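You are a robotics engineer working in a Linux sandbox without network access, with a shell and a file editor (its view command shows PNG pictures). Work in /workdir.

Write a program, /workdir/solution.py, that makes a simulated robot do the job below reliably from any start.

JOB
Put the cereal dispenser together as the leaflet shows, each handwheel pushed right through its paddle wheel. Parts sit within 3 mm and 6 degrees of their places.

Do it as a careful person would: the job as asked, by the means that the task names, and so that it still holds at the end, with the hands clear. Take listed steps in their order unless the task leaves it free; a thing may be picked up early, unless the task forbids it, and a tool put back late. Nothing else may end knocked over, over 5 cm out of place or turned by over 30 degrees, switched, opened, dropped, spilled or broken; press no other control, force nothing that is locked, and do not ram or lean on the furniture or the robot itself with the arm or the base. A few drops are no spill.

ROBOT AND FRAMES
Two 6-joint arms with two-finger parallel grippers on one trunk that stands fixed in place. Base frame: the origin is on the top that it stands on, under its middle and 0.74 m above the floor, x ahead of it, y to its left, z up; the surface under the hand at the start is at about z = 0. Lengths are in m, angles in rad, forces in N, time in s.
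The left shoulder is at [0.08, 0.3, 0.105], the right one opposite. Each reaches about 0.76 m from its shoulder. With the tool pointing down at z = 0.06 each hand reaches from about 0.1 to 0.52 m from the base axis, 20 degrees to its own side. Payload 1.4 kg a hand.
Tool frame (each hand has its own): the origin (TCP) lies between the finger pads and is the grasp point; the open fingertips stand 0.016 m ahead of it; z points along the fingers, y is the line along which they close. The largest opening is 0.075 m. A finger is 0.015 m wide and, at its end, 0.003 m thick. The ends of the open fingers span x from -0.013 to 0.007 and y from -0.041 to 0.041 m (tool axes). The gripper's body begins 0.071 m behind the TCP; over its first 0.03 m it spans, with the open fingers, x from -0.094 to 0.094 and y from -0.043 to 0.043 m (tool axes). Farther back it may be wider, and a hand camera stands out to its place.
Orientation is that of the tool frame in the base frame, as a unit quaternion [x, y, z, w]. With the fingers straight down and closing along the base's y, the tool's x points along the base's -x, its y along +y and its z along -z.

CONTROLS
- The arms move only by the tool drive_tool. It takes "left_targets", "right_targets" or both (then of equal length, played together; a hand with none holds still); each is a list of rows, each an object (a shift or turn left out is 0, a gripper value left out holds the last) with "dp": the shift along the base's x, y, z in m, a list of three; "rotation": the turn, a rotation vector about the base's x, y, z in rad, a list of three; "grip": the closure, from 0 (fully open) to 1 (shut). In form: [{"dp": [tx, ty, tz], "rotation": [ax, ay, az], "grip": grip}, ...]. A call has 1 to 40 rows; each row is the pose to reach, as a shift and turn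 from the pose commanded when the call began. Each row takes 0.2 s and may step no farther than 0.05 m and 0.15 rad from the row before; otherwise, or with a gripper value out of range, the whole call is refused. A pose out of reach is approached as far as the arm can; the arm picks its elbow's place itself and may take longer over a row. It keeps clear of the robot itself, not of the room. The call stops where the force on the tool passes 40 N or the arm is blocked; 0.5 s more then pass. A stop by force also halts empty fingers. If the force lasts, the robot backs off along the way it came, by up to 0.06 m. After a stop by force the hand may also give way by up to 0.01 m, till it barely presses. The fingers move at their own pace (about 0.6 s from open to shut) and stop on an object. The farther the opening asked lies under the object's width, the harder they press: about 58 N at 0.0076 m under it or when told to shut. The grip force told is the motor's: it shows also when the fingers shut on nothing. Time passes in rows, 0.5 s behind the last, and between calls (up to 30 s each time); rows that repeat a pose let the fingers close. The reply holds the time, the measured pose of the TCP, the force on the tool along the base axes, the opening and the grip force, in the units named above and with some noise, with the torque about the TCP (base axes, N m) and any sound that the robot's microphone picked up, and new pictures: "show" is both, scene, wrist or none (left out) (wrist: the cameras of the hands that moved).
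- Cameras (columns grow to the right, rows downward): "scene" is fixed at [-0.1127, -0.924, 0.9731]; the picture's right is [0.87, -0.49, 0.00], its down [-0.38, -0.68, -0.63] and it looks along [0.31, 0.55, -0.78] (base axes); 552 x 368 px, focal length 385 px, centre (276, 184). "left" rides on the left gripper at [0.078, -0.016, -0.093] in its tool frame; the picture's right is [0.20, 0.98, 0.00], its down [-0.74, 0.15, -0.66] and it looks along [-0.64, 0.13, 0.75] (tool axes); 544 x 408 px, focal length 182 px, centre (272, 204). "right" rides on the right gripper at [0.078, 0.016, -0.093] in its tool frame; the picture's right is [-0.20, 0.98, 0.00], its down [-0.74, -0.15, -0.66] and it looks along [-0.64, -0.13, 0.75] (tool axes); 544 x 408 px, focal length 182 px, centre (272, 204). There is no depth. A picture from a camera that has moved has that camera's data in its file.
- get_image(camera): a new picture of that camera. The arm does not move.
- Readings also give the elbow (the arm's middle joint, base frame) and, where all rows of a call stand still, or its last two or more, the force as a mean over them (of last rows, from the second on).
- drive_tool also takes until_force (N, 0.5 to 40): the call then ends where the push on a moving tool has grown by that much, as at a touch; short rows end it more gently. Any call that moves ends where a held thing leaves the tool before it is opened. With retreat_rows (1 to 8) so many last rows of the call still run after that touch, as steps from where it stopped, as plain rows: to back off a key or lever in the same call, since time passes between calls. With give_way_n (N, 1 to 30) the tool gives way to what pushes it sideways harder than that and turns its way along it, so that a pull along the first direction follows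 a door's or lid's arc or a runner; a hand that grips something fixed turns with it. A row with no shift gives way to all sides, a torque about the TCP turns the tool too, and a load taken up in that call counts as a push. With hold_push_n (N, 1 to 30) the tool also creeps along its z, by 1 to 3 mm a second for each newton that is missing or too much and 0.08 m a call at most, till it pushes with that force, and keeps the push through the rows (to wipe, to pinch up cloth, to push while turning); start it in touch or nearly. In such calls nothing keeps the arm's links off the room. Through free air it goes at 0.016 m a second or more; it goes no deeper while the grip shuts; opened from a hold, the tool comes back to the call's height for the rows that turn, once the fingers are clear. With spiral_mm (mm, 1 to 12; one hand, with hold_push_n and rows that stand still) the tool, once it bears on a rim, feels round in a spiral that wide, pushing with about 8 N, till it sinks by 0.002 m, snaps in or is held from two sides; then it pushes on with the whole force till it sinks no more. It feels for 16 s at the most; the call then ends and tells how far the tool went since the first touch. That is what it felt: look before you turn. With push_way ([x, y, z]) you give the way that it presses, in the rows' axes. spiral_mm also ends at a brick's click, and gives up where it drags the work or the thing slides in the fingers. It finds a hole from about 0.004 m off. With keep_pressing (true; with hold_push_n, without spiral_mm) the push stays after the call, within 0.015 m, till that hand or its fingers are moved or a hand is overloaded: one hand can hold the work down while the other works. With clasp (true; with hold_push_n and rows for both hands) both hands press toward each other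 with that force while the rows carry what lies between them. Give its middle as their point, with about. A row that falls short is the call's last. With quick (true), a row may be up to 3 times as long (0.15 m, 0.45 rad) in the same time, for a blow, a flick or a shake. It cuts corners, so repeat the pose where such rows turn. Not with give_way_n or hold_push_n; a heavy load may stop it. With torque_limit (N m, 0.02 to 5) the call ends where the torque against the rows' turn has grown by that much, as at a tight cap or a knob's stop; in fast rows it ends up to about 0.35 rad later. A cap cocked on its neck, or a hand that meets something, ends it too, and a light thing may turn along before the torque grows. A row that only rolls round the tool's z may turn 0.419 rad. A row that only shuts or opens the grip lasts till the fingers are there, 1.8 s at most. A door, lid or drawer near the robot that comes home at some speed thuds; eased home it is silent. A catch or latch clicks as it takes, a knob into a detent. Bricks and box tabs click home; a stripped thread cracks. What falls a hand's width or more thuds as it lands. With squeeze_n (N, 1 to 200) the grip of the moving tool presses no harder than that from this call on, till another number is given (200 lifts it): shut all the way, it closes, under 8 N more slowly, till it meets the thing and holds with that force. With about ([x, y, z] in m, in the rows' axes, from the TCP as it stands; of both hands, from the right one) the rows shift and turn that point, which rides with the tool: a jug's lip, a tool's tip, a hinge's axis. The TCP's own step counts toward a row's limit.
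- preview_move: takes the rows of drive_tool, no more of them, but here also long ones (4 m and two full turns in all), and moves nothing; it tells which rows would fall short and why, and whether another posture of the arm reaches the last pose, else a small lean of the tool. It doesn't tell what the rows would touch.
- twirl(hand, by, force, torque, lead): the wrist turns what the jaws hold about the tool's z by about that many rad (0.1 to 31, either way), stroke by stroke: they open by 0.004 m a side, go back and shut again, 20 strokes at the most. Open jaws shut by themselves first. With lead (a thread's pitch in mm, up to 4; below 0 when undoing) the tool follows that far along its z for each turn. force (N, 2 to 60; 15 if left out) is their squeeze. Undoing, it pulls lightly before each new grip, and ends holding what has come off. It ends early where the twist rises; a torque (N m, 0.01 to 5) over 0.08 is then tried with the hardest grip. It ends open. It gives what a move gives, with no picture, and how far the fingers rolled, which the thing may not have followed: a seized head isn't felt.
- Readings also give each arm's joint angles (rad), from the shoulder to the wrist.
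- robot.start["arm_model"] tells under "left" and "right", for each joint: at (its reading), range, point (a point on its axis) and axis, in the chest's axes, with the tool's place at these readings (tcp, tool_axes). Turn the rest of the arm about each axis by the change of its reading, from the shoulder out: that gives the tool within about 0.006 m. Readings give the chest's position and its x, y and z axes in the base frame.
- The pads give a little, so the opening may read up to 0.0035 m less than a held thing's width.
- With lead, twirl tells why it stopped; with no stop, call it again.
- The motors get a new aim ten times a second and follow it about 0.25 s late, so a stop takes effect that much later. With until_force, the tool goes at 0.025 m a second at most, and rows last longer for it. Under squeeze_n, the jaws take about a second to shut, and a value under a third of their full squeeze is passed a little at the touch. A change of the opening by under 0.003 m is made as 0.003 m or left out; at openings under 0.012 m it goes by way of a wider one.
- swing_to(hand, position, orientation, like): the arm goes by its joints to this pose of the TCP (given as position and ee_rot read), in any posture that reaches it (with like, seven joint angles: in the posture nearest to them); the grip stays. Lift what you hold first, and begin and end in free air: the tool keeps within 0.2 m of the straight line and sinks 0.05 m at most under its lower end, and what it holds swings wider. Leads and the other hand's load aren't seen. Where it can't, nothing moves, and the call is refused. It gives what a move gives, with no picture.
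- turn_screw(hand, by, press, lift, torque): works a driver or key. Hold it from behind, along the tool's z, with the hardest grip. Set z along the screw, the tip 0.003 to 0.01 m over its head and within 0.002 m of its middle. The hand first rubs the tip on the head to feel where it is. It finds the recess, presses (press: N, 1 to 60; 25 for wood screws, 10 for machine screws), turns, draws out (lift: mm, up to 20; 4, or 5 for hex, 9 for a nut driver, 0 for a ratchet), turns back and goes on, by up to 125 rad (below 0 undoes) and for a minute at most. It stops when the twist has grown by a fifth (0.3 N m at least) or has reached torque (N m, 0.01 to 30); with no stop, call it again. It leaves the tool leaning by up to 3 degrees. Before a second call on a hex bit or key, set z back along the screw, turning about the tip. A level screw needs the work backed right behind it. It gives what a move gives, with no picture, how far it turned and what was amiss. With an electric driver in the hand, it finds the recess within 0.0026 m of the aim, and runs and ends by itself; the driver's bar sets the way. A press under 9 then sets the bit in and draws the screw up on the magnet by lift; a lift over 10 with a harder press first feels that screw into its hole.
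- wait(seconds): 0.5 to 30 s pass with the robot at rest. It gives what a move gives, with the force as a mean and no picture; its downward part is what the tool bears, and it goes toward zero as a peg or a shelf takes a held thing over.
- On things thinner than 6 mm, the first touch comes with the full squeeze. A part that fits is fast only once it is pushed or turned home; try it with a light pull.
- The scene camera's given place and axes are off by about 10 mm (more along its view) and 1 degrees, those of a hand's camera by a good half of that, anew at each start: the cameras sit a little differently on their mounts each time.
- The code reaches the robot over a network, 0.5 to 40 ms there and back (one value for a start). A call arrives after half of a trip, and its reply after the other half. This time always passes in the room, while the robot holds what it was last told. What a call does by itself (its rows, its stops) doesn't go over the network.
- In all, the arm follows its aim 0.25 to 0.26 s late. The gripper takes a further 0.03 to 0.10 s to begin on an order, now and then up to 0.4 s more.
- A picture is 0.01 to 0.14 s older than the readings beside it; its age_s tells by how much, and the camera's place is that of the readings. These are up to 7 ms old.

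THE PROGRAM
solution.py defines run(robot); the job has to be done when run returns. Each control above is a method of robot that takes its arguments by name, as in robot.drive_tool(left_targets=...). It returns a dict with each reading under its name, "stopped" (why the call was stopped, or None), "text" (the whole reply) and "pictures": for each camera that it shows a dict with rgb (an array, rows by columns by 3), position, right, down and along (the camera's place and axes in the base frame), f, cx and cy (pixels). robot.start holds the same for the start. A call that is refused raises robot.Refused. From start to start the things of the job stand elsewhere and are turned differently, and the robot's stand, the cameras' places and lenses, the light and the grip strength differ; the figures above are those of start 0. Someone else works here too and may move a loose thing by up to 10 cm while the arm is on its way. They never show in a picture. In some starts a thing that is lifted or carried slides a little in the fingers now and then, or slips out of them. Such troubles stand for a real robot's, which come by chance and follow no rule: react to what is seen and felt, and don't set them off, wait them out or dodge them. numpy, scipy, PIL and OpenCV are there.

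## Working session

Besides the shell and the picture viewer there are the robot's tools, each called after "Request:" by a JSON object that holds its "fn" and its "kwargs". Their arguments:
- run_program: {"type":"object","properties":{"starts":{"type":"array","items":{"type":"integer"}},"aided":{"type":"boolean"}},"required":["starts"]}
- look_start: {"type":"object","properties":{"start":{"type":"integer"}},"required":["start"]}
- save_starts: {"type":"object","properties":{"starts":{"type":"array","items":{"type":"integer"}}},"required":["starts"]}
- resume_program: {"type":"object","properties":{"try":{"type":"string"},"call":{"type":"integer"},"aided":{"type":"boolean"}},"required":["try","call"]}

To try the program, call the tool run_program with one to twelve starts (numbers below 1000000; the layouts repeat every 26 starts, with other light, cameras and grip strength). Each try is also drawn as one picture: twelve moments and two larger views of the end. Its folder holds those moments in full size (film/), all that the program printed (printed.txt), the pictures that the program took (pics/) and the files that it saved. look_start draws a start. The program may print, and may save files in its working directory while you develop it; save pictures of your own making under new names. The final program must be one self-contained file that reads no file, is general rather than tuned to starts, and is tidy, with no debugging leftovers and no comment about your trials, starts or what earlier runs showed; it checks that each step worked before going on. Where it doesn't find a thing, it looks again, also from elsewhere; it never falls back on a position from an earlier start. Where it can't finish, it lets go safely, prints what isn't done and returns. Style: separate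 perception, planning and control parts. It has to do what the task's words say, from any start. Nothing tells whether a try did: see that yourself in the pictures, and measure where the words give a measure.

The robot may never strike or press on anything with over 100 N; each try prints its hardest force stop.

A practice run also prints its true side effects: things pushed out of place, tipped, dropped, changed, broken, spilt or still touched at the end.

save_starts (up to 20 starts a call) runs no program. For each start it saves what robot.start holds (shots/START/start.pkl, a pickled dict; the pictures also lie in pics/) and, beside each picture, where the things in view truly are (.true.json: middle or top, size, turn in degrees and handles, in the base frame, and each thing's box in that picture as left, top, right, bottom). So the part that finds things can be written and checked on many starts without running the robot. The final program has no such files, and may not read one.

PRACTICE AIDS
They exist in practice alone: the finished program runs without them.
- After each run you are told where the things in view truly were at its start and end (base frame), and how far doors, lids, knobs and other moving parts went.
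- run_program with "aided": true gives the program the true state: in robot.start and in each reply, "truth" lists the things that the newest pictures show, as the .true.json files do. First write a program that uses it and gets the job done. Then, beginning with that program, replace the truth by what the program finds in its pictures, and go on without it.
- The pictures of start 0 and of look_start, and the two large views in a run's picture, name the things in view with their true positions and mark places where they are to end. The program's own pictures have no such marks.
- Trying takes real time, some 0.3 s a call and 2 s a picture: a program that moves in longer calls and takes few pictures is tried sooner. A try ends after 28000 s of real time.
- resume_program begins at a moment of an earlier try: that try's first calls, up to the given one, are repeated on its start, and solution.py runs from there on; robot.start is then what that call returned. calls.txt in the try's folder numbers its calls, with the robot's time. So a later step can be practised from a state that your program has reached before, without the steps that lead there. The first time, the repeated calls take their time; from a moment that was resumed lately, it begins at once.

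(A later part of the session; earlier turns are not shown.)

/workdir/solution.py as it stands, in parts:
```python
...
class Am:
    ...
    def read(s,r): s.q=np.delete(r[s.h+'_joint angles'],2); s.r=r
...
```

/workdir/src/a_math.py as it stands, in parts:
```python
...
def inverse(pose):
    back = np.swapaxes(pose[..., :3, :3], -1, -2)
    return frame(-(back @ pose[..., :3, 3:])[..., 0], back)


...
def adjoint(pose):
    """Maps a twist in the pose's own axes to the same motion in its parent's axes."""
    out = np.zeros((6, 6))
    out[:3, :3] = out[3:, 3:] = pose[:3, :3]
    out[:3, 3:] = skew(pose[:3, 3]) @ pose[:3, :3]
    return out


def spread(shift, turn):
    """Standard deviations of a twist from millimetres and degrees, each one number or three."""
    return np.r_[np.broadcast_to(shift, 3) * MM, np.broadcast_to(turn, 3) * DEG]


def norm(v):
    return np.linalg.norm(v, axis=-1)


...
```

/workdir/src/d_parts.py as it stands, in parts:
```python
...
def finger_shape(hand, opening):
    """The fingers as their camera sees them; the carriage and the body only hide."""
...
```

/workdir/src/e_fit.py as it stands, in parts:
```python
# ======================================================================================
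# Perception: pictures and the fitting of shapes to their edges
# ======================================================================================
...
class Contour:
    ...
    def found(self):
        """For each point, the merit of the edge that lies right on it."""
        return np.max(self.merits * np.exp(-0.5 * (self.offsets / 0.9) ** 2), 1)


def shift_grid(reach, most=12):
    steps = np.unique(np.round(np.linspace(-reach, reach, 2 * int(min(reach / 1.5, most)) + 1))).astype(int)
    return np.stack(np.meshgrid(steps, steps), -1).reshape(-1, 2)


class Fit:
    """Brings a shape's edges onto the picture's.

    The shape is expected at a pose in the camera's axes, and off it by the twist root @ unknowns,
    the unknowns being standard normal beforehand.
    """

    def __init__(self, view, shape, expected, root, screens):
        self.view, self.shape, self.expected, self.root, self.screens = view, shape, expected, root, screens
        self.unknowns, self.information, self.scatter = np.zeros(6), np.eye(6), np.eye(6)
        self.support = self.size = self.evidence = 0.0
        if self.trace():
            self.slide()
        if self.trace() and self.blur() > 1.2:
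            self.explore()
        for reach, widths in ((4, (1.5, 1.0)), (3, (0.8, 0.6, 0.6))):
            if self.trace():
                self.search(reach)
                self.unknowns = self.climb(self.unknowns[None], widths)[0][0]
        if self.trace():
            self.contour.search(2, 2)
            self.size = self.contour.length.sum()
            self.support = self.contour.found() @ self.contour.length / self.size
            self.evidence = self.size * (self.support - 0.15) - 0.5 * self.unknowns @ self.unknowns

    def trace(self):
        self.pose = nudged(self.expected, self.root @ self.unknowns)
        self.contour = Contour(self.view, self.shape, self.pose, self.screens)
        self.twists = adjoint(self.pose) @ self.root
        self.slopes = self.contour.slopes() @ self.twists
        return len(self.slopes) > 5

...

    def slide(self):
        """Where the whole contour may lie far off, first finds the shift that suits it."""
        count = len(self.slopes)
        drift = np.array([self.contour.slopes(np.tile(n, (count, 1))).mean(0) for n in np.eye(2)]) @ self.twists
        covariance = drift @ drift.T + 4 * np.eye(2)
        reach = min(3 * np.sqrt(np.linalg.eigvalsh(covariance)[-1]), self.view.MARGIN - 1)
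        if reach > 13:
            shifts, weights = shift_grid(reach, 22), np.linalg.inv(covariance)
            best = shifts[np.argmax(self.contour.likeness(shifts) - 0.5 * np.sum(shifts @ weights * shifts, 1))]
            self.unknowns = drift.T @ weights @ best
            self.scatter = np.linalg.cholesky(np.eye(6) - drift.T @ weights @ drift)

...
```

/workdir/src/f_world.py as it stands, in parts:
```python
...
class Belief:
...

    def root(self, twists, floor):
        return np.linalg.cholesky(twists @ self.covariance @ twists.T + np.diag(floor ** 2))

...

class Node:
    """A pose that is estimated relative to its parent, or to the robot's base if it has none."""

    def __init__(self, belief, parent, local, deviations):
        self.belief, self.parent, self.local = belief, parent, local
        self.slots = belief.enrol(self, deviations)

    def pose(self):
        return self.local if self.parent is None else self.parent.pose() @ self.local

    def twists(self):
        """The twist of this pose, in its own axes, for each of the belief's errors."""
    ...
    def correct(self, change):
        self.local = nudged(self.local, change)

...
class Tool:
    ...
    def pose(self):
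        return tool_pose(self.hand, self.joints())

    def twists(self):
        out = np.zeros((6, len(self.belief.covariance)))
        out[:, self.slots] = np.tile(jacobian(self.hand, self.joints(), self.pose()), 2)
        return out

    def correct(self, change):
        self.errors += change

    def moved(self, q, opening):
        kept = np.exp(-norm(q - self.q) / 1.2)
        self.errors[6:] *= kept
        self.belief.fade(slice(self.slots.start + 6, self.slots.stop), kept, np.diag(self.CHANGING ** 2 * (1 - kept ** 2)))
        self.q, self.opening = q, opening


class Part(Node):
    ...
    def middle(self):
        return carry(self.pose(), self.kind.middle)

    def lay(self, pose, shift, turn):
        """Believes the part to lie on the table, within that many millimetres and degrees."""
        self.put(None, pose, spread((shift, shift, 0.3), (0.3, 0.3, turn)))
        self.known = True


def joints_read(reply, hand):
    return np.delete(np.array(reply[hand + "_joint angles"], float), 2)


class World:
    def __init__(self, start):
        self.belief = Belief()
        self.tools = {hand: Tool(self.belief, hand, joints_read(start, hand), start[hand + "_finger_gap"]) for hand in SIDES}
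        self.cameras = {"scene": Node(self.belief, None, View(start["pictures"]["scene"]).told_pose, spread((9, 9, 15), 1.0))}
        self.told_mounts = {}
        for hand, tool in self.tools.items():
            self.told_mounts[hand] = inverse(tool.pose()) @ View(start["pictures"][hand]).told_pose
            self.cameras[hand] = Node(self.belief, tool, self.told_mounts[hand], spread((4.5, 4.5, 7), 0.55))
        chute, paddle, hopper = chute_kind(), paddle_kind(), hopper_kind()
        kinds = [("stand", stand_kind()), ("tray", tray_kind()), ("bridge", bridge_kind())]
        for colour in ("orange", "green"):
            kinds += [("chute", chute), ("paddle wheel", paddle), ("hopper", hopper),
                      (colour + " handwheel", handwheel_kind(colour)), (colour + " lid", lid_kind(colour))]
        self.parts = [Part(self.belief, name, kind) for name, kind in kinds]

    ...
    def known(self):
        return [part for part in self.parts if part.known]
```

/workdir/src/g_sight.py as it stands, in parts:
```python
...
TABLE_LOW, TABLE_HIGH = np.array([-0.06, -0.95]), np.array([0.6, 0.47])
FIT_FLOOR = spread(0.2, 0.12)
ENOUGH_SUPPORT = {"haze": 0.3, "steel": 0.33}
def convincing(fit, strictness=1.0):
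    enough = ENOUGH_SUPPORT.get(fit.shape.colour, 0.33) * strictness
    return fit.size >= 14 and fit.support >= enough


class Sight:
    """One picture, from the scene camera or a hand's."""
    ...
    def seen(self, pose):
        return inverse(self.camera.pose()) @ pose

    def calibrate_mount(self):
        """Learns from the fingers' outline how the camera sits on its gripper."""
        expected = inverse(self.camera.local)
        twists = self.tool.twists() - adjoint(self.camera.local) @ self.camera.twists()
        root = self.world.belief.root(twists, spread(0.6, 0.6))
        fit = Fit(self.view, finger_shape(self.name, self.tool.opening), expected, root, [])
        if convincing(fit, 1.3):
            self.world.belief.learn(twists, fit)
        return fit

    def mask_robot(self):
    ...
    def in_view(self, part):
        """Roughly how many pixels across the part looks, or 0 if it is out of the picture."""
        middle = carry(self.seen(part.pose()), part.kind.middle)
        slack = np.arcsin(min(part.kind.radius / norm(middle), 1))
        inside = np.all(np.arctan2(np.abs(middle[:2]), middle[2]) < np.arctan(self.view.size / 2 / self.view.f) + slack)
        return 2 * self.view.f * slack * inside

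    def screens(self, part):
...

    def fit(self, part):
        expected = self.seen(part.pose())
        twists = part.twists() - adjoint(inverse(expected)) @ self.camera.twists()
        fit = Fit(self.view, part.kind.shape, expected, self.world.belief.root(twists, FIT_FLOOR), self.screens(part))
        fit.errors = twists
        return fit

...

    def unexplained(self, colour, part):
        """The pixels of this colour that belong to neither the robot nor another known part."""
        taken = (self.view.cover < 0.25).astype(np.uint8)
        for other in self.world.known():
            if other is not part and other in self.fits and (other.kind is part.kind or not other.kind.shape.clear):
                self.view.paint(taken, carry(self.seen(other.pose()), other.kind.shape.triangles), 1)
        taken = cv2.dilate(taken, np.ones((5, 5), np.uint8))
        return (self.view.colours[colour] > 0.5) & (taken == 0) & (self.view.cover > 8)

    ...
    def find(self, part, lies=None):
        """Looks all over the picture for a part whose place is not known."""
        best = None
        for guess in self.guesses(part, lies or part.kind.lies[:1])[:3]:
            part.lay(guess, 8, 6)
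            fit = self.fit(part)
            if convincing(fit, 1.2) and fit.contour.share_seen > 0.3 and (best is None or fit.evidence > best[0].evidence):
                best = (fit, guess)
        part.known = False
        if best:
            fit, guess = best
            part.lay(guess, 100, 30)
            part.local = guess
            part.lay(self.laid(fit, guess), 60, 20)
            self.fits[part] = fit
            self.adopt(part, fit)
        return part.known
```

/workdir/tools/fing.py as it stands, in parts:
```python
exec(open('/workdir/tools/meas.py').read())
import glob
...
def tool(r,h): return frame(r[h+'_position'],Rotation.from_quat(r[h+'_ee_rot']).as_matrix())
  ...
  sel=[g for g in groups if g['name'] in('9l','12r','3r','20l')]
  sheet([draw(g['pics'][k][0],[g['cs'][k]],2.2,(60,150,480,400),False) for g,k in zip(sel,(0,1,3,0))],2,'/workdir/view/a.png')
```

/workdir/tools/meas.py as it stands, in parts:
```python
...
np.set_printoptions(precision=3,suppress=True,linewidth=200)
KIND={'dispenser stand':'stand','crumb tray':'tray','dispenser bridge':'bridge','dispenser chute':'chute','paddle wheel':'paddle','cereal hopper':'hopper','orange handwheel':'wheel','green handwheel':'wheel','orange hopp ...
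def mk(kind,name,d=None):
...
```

```bash
cd /workdir && export OMP_NUM_THREADS=1 OPENBLAS_NUM_THREADS=1 && python3 - <<'E'
s=open('src/f_world.py').read()
a=s.index("    def root(self"); b=s.index("class Node:")
s=s[:a]+'''    def doubt(self, twists, floor):
        return twists @ self.covariance @ twists.T + np.diag(floor ** 2)

    def learn(self, twists, fit, floor):
        weights, pull = fit.likelihood()
        gain = self.covariance @ twists.T @ np.linalg.inv(np.eye(6) + weights @ self.doubt(twists, floor))
        self.covariance -= gain @ weights @ twists @ self.covariance
        self.covariance = (self.covariance + self.covariance.T) / 2
        change = gain @ pull
        for member in self.members:
            member.correct(change[member.slots])


'''+s[b:]
open('src/f_world.py','w').write(s)
s=open('src/e_fit.py').read()
s=s.replace('''    The shape is expected at a pose in the camera's axes, and off it by the twist root @ unknowns,
    the unknowns being standard normal beforehand.
    """

    def __init__(self, view, shape, expected, root, screens):
        self.view, self.shape, self.expected, self.root, self.screens = view, shape, expected, root, screens
''','''    The shape is expected at a pose in the camera's axes, and off it by a twist with the covariance
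    doubt. That twist is root @ unknowns, the unknowns being standard normal beforehand.
    """

    def __init__(self, view, shape, expected, doubt, screens, aligned=False):
        self.view, self.shape, self.expected, self.screens = view, shape, expected, screens
        self.root = np.linalg.cholesky(doubt)
''').replace("            self.slide()","            self.slide(aligned)").replace("def slide(self):","def slide(self, aligned):")
s=s.replace("shifts, weights = shift_grid(reach, 22), np.linalg.inv(covariance)","shifts, weights = shift_grid(3 if aligned else reach, 22), np.linalg.inv(covariance)")
s=s.replace('''    def trace(self):''','''    def likelihood(self):
        """What the picture alone tells of the twist, as an information matrix and vector."""
        back = np.linalg.inv(self.root)
        return back.T @ (self.information - np.eye(6)) @ back, back.T @ self.information @ self.unknowns

    def trace(self):''')
open('src/e_fit.py','w').write(s)
s=open('src/g_sight.py').read()
s=s.replace('''        root = self.world.belief.root(twists, spread(0.6, 0.6))
        fit = Fit(self.view, finger_shape(self.name, self.tool.opening), expected, root, [])
        if convincing(fit, 1.3):
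            self.world.belief.learn(twists, fit)''','''        doubt = self.world.belief.doubt(twists, FINGER_FLOOR)
        fit = Fit(self.view, finger_shape(self.name, self.tool.opening), expected, doubt, [])
        if convincing(fit, 1.3):
            self.world.belief.learn(twists, fit, FINGER_FLOOR)''')
s=s.replace("FIT_FLOOR = spread(0.2, 0.12)","FIT_FLOOR, FINGER_FLOOR = spread(0.2, 0.12), spread(0.5, 1.0)")
a=s.index("    def fit(self, part)"); b=s.index("    def unexplained")
s=s[:a]+'''    def errors(self, part):
        """The twist of a part against the camera for each of the belief's errors."""
        return part.twists() - adjoint(inverse(self.seen(part.pose()))) @ self.camera.twists()

    def fit(self, part, aligned=False):
        doubt = self.world.belief.doubt(self.errors(part), FIT_FLOOR)
        return Fit(self.view, part.kind.shape, self.seen(part.pose()), doubt, self.screens(part), aligned)

    def learn(self, part, fit):
        self.world.belief.learn(self.errors(part), fit, FIT_FLOOR)
        self.fits[part] = fit

    def follow(self, part):
        """Corrects the belief by where the part shows, if it shows about where it is believed."""
        fit = self.fit(part)
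        if convincing(fit):
            self.learn(part, fit)
        return fit

'''+s[b:]
a=s.index("            fit = self.fit(part)\n            if convincing(fit, 1.2)")
s=s[:a]+'''            fit = self.fit(part, aligned=True)
            if convincing(fit, 1.2) and fit.contour.share_seen > 0.3 and (best is None or fit.evidence > best[0].evidence):
                best = (fit, guess)
        part.known = False
        if best:
            part.lay(best[1], 100, 30)
            self.learn(part, best[0])
        return part.known
'''
open('src/g_sight.py','w').write(s)
E
cat > tools/build.py <<'E'
import glob
def source(): return ''.join(open(f).read() for f in sorted(glob.glob('/workdir/src/*.py')))
if __name__=='__main__': open('/workdir/tools/sol.py','w').write(source())
E
cat > tools/dbg.py <<'E'
import sys,pickle,time,json,glob
sys.path.insert(0,'/workdir/tools')
from sol import *
np.set_printoptions(precision=2,suppress=True,linewidth=200)
TN={'dispenser stand':'stand','crumb tray':'tray','dispenser bridge':'bridge','dispenser chute':'chute','paddle wheel':'paddle wheel','cereal hopper':'hopper','orange handwheel':'orange handwheel','green handwheel':'green handwheel','orange hopper lid':'orange lid','green hopper lid':'green lid'}
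def terr(part,truth):
    c=[t for t in truth if TN.get(t['name'])==part.name]
    if not c: return None
    m=part.middle(); t=min(c,key=lambda t:norm(np.array(t['centre'])-m)); P=part.pose()
    per={'stand':360,'hopper':90,'orange lid':90,'green lid':90,'orange handwheel':360,'green handwheel':360}.get(part.name,180)
    yaw=np.degrees(np.arctan2(P[1,1],P[0,1]))-90
    return np.r_[(m-t['centre'])*1000,(yaw-t['yaw']+per/2)%per-per/2]
def draw(view,fits,sc=2,box=None,rot=True,pad=12,text=None):
    cs=[f.contour for f in fits if f is not None and len(f.contour.points)]
    if box=='fit' and cs:
        P=np.concatenate([c.pixels for c in cs]); lo=np.maximum(P.min(0)-pad,0).astype(int); hi=np.minimum(P.max(0)+pad,view.size).astype(int)
    elif box is None or box=='fit': lo,hi=np.zeros(2,int),view.size
    else: lo,hi=np.array(box[:2]),np.array(box[2:])
    if sc>20: sc=sc/max(hi-lo)
    im=cv2.resize(view.rgb[lo[1]:hi[1],lo[0]:hi[0]].astype(np.uint8),None,fx=sc,fy=sc,interpolation=cv2.INTER_CUBIC)
    for c in cs:
        good=c.found() if hasattr(c,'merits') else np.ones(len(c.points))
        for p,n,g in zip(c.pixels,c.normals,good):
            q=(p-lo+.5)*sc-.5; t=np.array([n[1],-n[0]])*sc*.6
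            cv2.line(im,tuple(((q-t)*16).astype(int)),tuple(((q+t)*16).astype(int)),(255,255,0) if g>.15 else (255,0,255),1,cv2.LINE_AA,4)
    im=np.ascontiguousarray(im[::-1,::-1]) if rot and view.size[1]>400 else im
    if text: cv2.putText(im,text,(3,14),0,.5,(0,255,255),1,cv2.LINE_AA)
    return im
def sheet(ims,cols,out='/workdir/view/a.png'):
    H=max(i.shape[0] for i in ims);W=max(i.shape[1] for i in ims)
    S=np.zeros((H*((len(ims)+cols-1)//cols),W*cols,3),np.uint8)
    for n,i in enumerate(ims): S[H*(n//cols):H*(n//cols)+i.shape[0],W*(n%cols):W*(n%cols)+i.shape[1]]=i
    cv2.imwrite(out,S[...,::-1])
E
cat > /tmp/t.py <<'E'
exec(open('/workdir/tools/dbg.py').read())
L=pickle.load(open(f'/workdir/runs/008_start{sys.argv[1]}/log.pkl','rb'))
S=L[0][1]; t0=time.time(); W=World(S); print('init',time.time()-t0)
pics=[(n,S['pictures'][n],S,None) for n in ('scene','left','right')]
last={}
for tag,r in L[1:]:
    if tag=='pic':
        n=list(r['pictures'])[0]; pics.append((n,r['pictures'][n],r,last))
    else: last=r
ims=[]
for n,p,r,last in pics:
    t0=time.time()
    if last:
        for h in SIDES: W.tools[h].moved(joints_read(last,h),last[h+'_finger_gap'])
    s=Sight(W,n,p); out=''; fits=[]
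    if s.tool: f=s.calibrate_mount(); out+='fing %.2f '%f.support; fits.append(f)
    s.mask_robot()
    for part in sorted(W.known(),key=lambda p:-s.in_view(p)*(0.2 if p.kind.shape.colour in('haze','steel') else 1)):
        if s.in_view(part)>15:
            f=s.follow(part); fits.append(f)
            if f.size: out+='%s%s %.2f/%d '%('' if convincing(f) else '!',part.name[:8],f.support,f.size)
    t1=time.time()
    for part in sorted(W.parts,key=lambda p:p.kind.shape.colour in('haze','steel')):
        if not part.known and s.find(part):
            f=s.fits[part]; fits.append(f); out+='+%s %.2f/%d '%(part.name[:8],f.support,f.size)
    print(n,'%.2f %.2f'%(t1-t0,time.time()-t1),out); ims.append(draw(s.view,fits,1))
T=[t for _,_,r,_ in pics[::-1] for t in r['truth']]
for p in W.parts: print(p.name,p.known and terr(p,T))
print([W.tools[h].errors[:6]/DEG for h in SIDES])
sheet(ims,3)
E
python3 tools/build.py && python3 /tmp/t.py 0
```

```text
init 0.05093526840209961
scene 0.01 1.16 +tray 0.71/102 +bridge 0.70/101 +chute 0.66/74 +paddle w 0.56/70 +orange h 0.55/20 +paddle w 0.59/57 +green ha 0.75/27 +green li 0.69/78 +stand 0.55/316 +hopper 0.62/113 +hopper 0.65/76 
left 0.07 0.14 fing 0.64 bridge 0.56/250 
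right 0.09 0.11 fing 0.75 stand 0.60/231 tray 0.64/28 green li 0.45/178 hopper 0.45/260 
left 0.12 0.14 fing 0.71 bridge 0.59/333 orange h 0.53/45 !tray 0.30/10 paddle w 0.48/128 chute 0.37/66 stand 0.37/143 green ha 0.41/14 !hopper 0.19/186 hopper 0.60/53 +orange l 0.57/104 +chute 0.54/116 
left 0.07 0.00 fing 0.62 bridge 0.60/334 orange l 0.59/131 orange h 0.62/71 stand 0.38/81 hopper 0.56/88 
left 0.04 0.00 fing 0.79 bridge 0.55/148 
right 0.10 0.00 fing 0.68 bridge 0.62/169 chute 0.61/219 orange l 0.56/92 stand 0.37/384 orange h 0.47/31 !hopper 0.21/239 paddle w 0.47/133 
right 0.11 0.00 fing 0.58 bridge 0.64/265 chute 0.61/50 orange l 0.56/111 stand 0.40/648 orange h 0.44/50 !hopper 0.11/195 paddle w 0.45/209 hopper 0.43/294 
right 0.14 0.00 fing 0.82 !bridge 0.78/12 tray 0.70/141 chute 0.62/125 orange l 0.38/187 green li 0.57/98 stand 0.45/860 green ha 0.51/41 paddle w 0.49/163 hopper 0.42/139 
right 0.09 0.00 fing 0.75 tray 0.71/69 chute 0.63/206 green li 0.62/92 stand 0.47/437 green ha 0.48/34 paddle w 0.43/115 hopper 0.32/165 
right 0.08 0.00 fing 0.57 tray 0.74/88 chute 0.63/179 green li 0.58/133 stand 0.47/167 green ha 0.54/31 paddle w 0.44/112 hopper 0.41/162 
scene 0.08 0.00 tray 0.70/102 bridge 0.61/38 green li 0.69/78 !orange l 0.21/18 chute 0.66/74 green ha 0.75/28 stand 0.55/149 paddle w 0.52/70 !paddle w 0.55/9 hopper 0.35/29 hopper 0.64/113 
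stand [ 5.29  2.18 -0.34  0.27]
tray [ 6.98  1.77 -0.72  0.19]
bridge [ 4.12  3.41 -0.21  0.37]
chute [  6.13   2.24   0.09 -89.43]
paddle wheel [ 6.66  1.72 -0.37 -0.4 ]
hopper [ 5.14  1.98 -0.36  0.45]
orange handwheel [4.56 2.9  0.24 0.22]
orange lid [ 4.74  2.86 -0.05 -0.75]
chute [ 3.85 -0.16  0.49  0.68]
paddle wheel [ 3.95  1.37 -0.58 -0.14]
hopper [-265.9  -115.78    0.01   11.5 ]
green handwheel [ 7.52  1.66  0.39 -0.28]
green lid [ 6.73  1.82 -0.35  0.26]
[array([-0.04, -0.17,  0.12, -0.54, -0.08,  2.3 ]), array([ 0.29, -0.04, -0.41, -0.34,  2.1 ,  1.22])]
```

View /workdir/view/a.png

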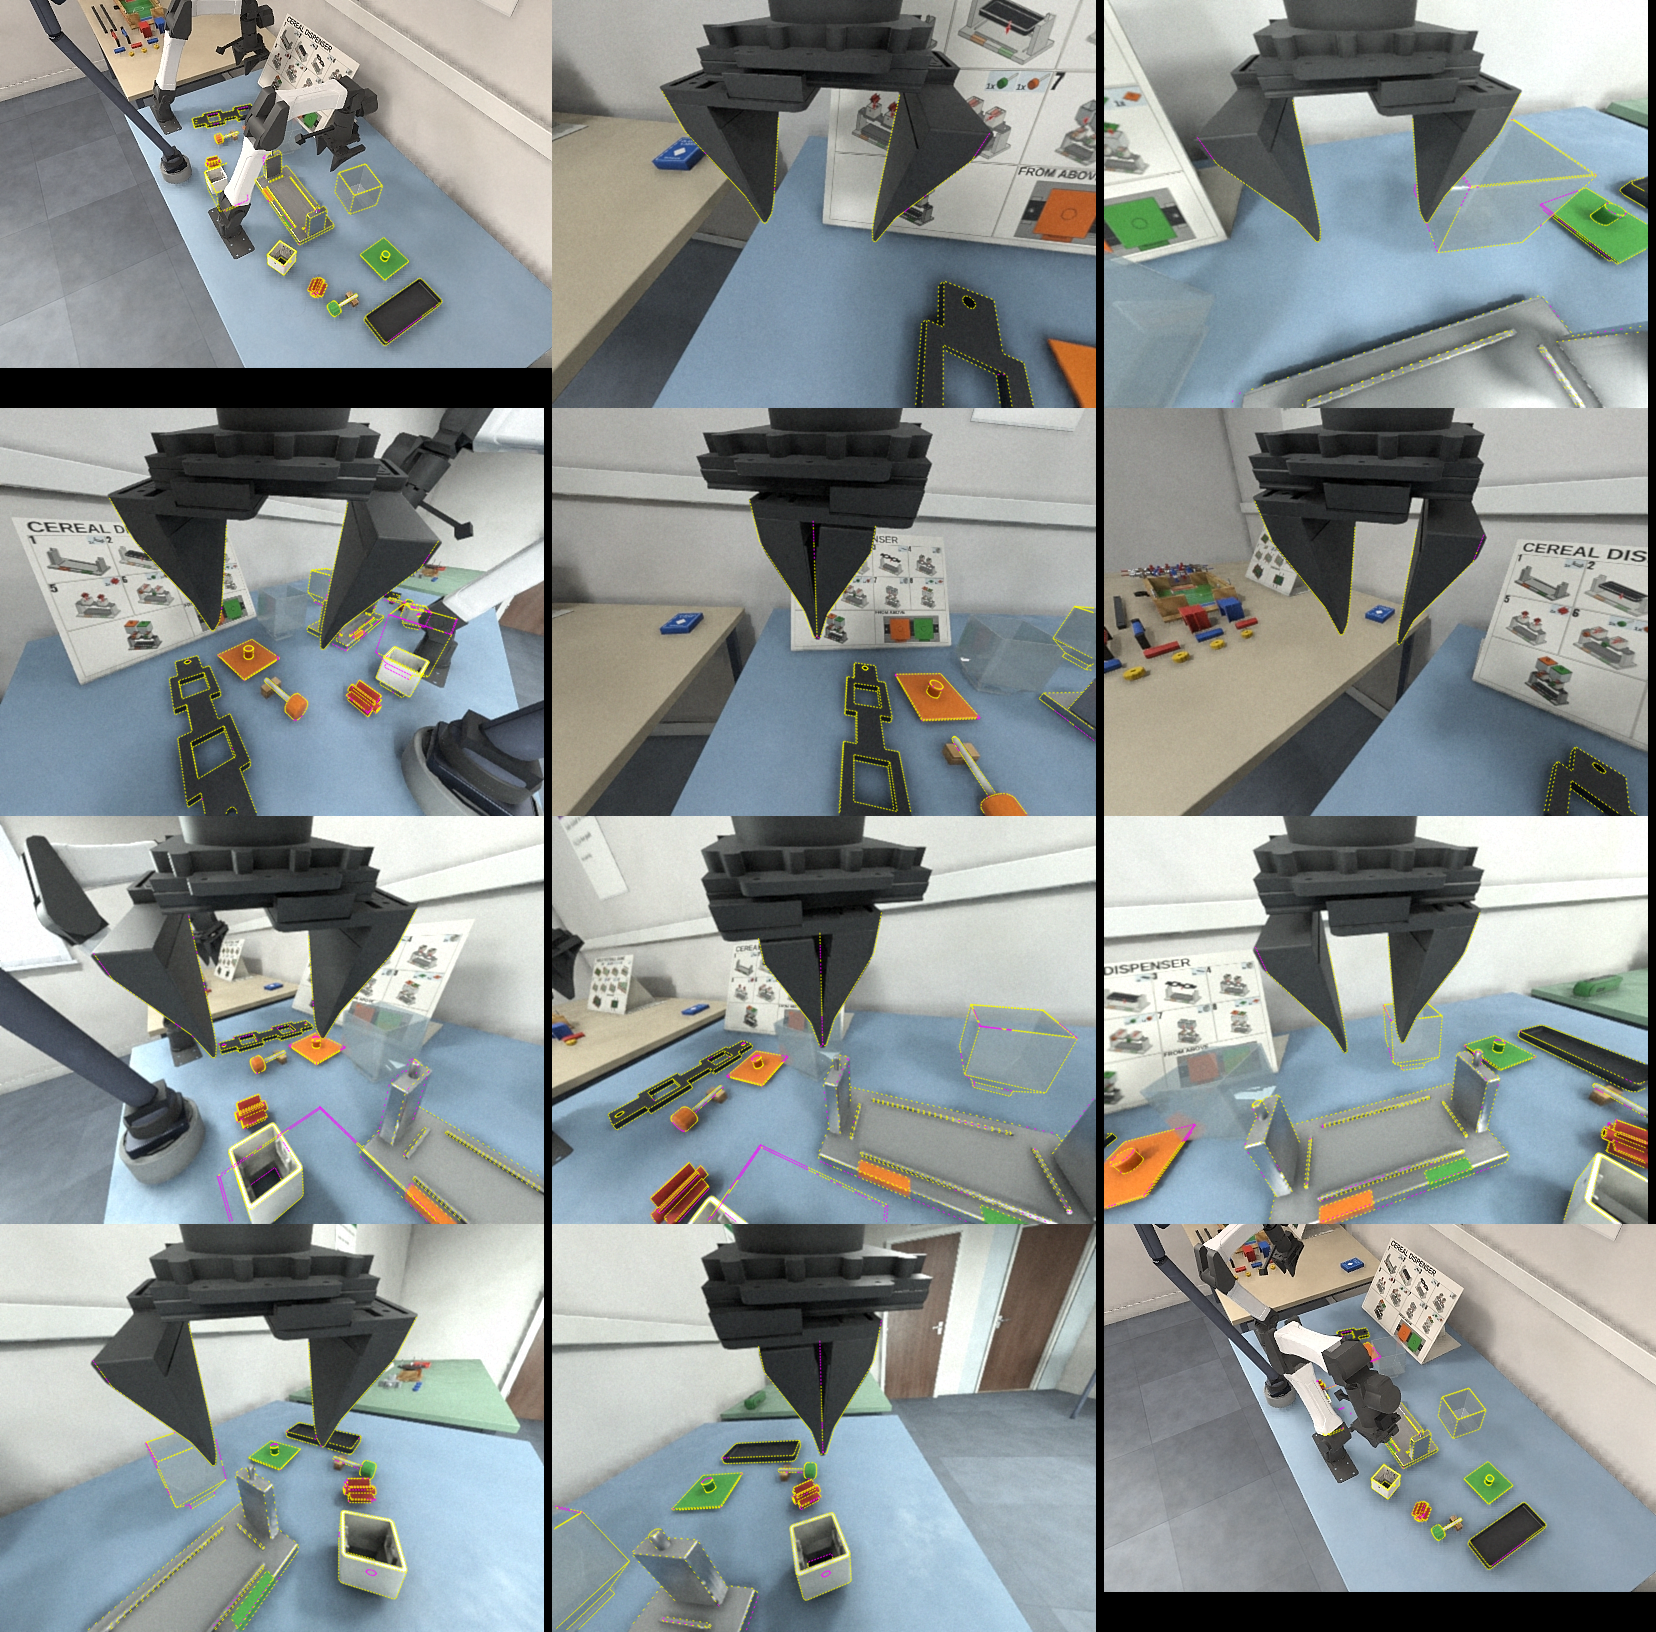

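```bash
cd /workdir; wc -l src/*; cat src/a_math.py src/b_shape.py
```

```text
  123 src/a_math.py
   84 src/b_shape.py
  100 src/c_arm.py
  172 src/d_parts.py
  277 src/e_fit.py
  149 src/f_world.py
  165 src/g_sight.py
 1070 total
"""Assembles the cereal dispenser in the leaflet's order."""
import cv2
import numpy as np
from scipy.spatial.transform import Rotation

# ======================================================================================
# Geometry (poses are 4 x 4 matrices; most functions also take stacks of them)
# ======================================================================================

MM = 0.001
DEG = np.pi / 180
UP = np.array([0.0, 0.0, 1.0])


def rot_about(axis, angle):
    i, j = (axis + 1) % 3, (axis + 2) % 3
    out = np.zeros(np.shape(angle) + (3, 3))
    out[..., axis, axis] = 1
    out[..., i, i] = out[..., j, j] = np.cos(angle)
    out[..., j, i] = np.sin(angle)
    out[..., i, j] = -out[..., j, i]
    return out


def rot_x(angle):
    return rot_about(0, angle)


def rot_y(angle):
    return rot_about(1, angle)


def rot_z(angle):
    return rot_about(2, angle)


def rot_exp(vector):
    return cv2.Rodrigues(np.asarray(vector, float))[0]


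def rot_log(matrix):
    return Rotation.from_matrix(matrix).as_rotvec()


def frame(position=(0, 0, 0), rotation=np.eye(3)):
    pose = np.zeros(np.broadcast_shapes(np.shape(position)[:-1], np.shape(rotation)[:-2]) + (4, 4))
    pose[..., :3, :3], pose[..., :3, 3], pose[..., 3, 3] = rotation, position, 1
    return pose


def at(x=0.0, y=0.0, z=0.0, rotation=np.eye(3)):
    """A pose from millimetres."""
    return frame(np.array([x, y, z]) * MM, rotation)


def turned(rotation):
    return frame(rotation=rotation)


def inverse(pose):
    back = np.swapaxes(pose[..., :3, :3], -1, -2)
    return frame(-(back @ pose[..., :3, 3:])[..., 0], back)


def carry(pose, points):
    moved = np.asarray(points) @ np.swapaxes(pose[..., :3, :3], -1, -2)
    return moved + (pose[..., None, :3, 3] if pose.ndim > 2 else pose[:3, 3])


def nudged(pose, twist):
    """The pose shifted and turned in its own axes."""
    return pose @ frame(twist[:3], rot_exp(twist[3:]))


def offset(start, end):
    """The twist, in the axes of start, that takes start to end."""
    step = inverse(start) @ end
    return np.concatenate([step[..., :3, 3], rot_log(step[..., :3, :3])], -1)


def shifted(pose, shift):
    return frame(pose[..., :3, 3] + shift, pose[..., :3, :3])


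def blend(start, end, share):
    return nudged(start, share * offset(start, end))


def skew(v):
    return np.array([[0, -v[2], v[1]], [v[2], 0, -v[0]], [-v[1], v[0], 0]])


def adjoint(pose):
    """Maps a twist in the pose's own axes to the same motion in its parent's axes."""
    out = np.zeros((6, 6))
    out[:3, :3] = out[3:, 3:] = pose[:3, :3]
    out[:3, 3:] = skew(pose[:3, 3]) @ pose[:3, :3]
    return out


def spread(shift, turn):
    """Standard deviations of a twist from millimetres and degrees, each one number or three."""
    return np.r_[np.broadcast_to(shift, 3) * MM, np.broadcast_to(turn, 3) * DEG]


def norm(v):
    return np.linalg.norm(v, axis=-1)


def unit(v):
    return v / np.maximum(norm(v), 1e-12)[..., None]


def ramp(values, low, high):
    return np.clip((values - low) / (high - low), 0, 1)


def apart(a, b):
    return norm(a[..., :3, 3] - b[..., :3, 3])


def angle_between(a, b):
    return np.arccos(np.clip((np.sum(a[..., :3, :3] * b[..., :3, :3], (-1, -2)) - 1) / 2, -1, 1))


# ======================================================================================
# Shapes of the parts (millimetres in the calls, metres in the results)
# ======================================================================================

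def square(half_x, half_y, corner=0.0):
    """Outline of a rectangle, counter-clockwise, with rounded corners if asked."""
    points = []
    for k, (sx, sy) in enumerate(((1, 1), (-1, 1), (-1, -1), (1, -1))):
        for a in (np.linspace(0, 90, 3) + 90 * k) * DEG if corner else [0.0]:
            points.append((sx * (half_x - corner) + corner * np.cos(a),
                           sy * (half_y - corner) + corner * np.sin(a)))
    return np.array(points)


def circle(radius, sides=20):
    a = np.arange(sides) * 2 * np.pi / sides
    return radius * 1.006 * np.c_[np.cos(a), np.sin(a)]


ALONG_Y = turned(rot_x(-np.pi / 2))


class Shape:
    """Triangles that hide what lies behind them, edges to look for, and boxes to keep clear of."""

    def __init__(self, colour, clear=False):
        self.colour, self.clear = colour, clear
        self.triangles = np.zeros((0, 3, 3))
        self.edges = np.zeros((0, 4, 3))
        self.outline_only = np.zeros(0, bool)
        self.edge_colours = []
        self.boxes = []

    def add_edge(self, a, b, left, right, outline_only, colour):
        self.edges = np.concatenate([self.edges, [[a, b, left, right]]])
        self.outline_only = np.append(self.outline_only, outline_only)
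        self.edge_colours.append(colour or self.colour)

    def loft(self, rings, pose=np.eye(4), caps=(-1, 1), round_sides=False, soft=(), unseen=(),
             solid=True, colour=None):
        """Skins a list of (outline, height).

        A cap is the z direction that the end face looks along, or 0 for none. Soft rings and round
        sides show only where they are the outline; unseen rings are never looked for.
        """
        loops = [carry(pose, np.c_[o, np.full(len(o), z)] * MM) for o, z in rings]
        count = len(loops[0])
        ahead = (np.arange(count) + 1) % count
        bands = [unit(np.cross(hi[ahead] - lo, hi - lo[ahead])) for lo, hi in zip(loops, loops[1:])]
        ends = [np.tile(pose[:3, 2] * cap, (count, 1)) if cap else band
                for cap, band in zip(caps, (bands[0], bands[-1]))]
        faces = []
        for lo, hi, band in zip(loops, loops[1:], bands):
            for i, j in enumerate(ahead):
                faces += [(lo[i], lo[j], hi[j]), (lo[i], hi[j], hi[i])]
                self.add_edge(lo[j], hi[j], band[i], band[j], round_sides, colour)
        normals = [ends[0]] + bands + [ends[1]]
        for k, loop in enumerate(loops):
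            if k not in unseen:
                for i, j in enumerate(ahead):
                    self.add_edge(loop[i], loop[j], normals[k][i], normals[k + 1][i], k in soft, colour)
        for cap, loop in zip(caps, (loops[0], loops[-1])):
            if cap and solid:
                faces += [(loop[0], loop[i], loop[i + 1])[::cap] for i in range(1, count - 1)]
        self.triangles = np.concatenate([self.triangles, faces])

    def block(self, half_x, half_y, low, high, pose=np.eye(4), **options):
        self.loft([(square(half_x, half_y), low), (square(half_x, half_y), high)], pose, **options)

    def plate(self, half_x, half_y, z, pose=np.eye(4), facing=1):
        """A face without edges."""
        p = carry(pose, np.c_[square(half_x, half_y), np.full(4, z)] * MM)
        self.triangles = np.concatenate([self.triangles, [p[[0, 1, 2]][::facing], p[[0, 2, 3]][::facing]]])

    def mark(self, outline, pose, colour=None):
        """A line drawn on a face that looks along the pose's z."""
        loop = carry(pose, np.c_[outline, np.zeros(len(outline))] * MM)
        for a, b in zip(loop, np.roll(loop, -1, 0)):
            self.add_edge(a, b, pose[:3, 2], pose[:3, 2], False, colour or "any")

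    def keep_clear(self, half_x, half_y, low, high, x=0.0, y=0.0):
        self.boxes.append(np.array([[x, y, (low + high) / 2], [half_x, half_y, (high - low) / 2]]) * MM)
```

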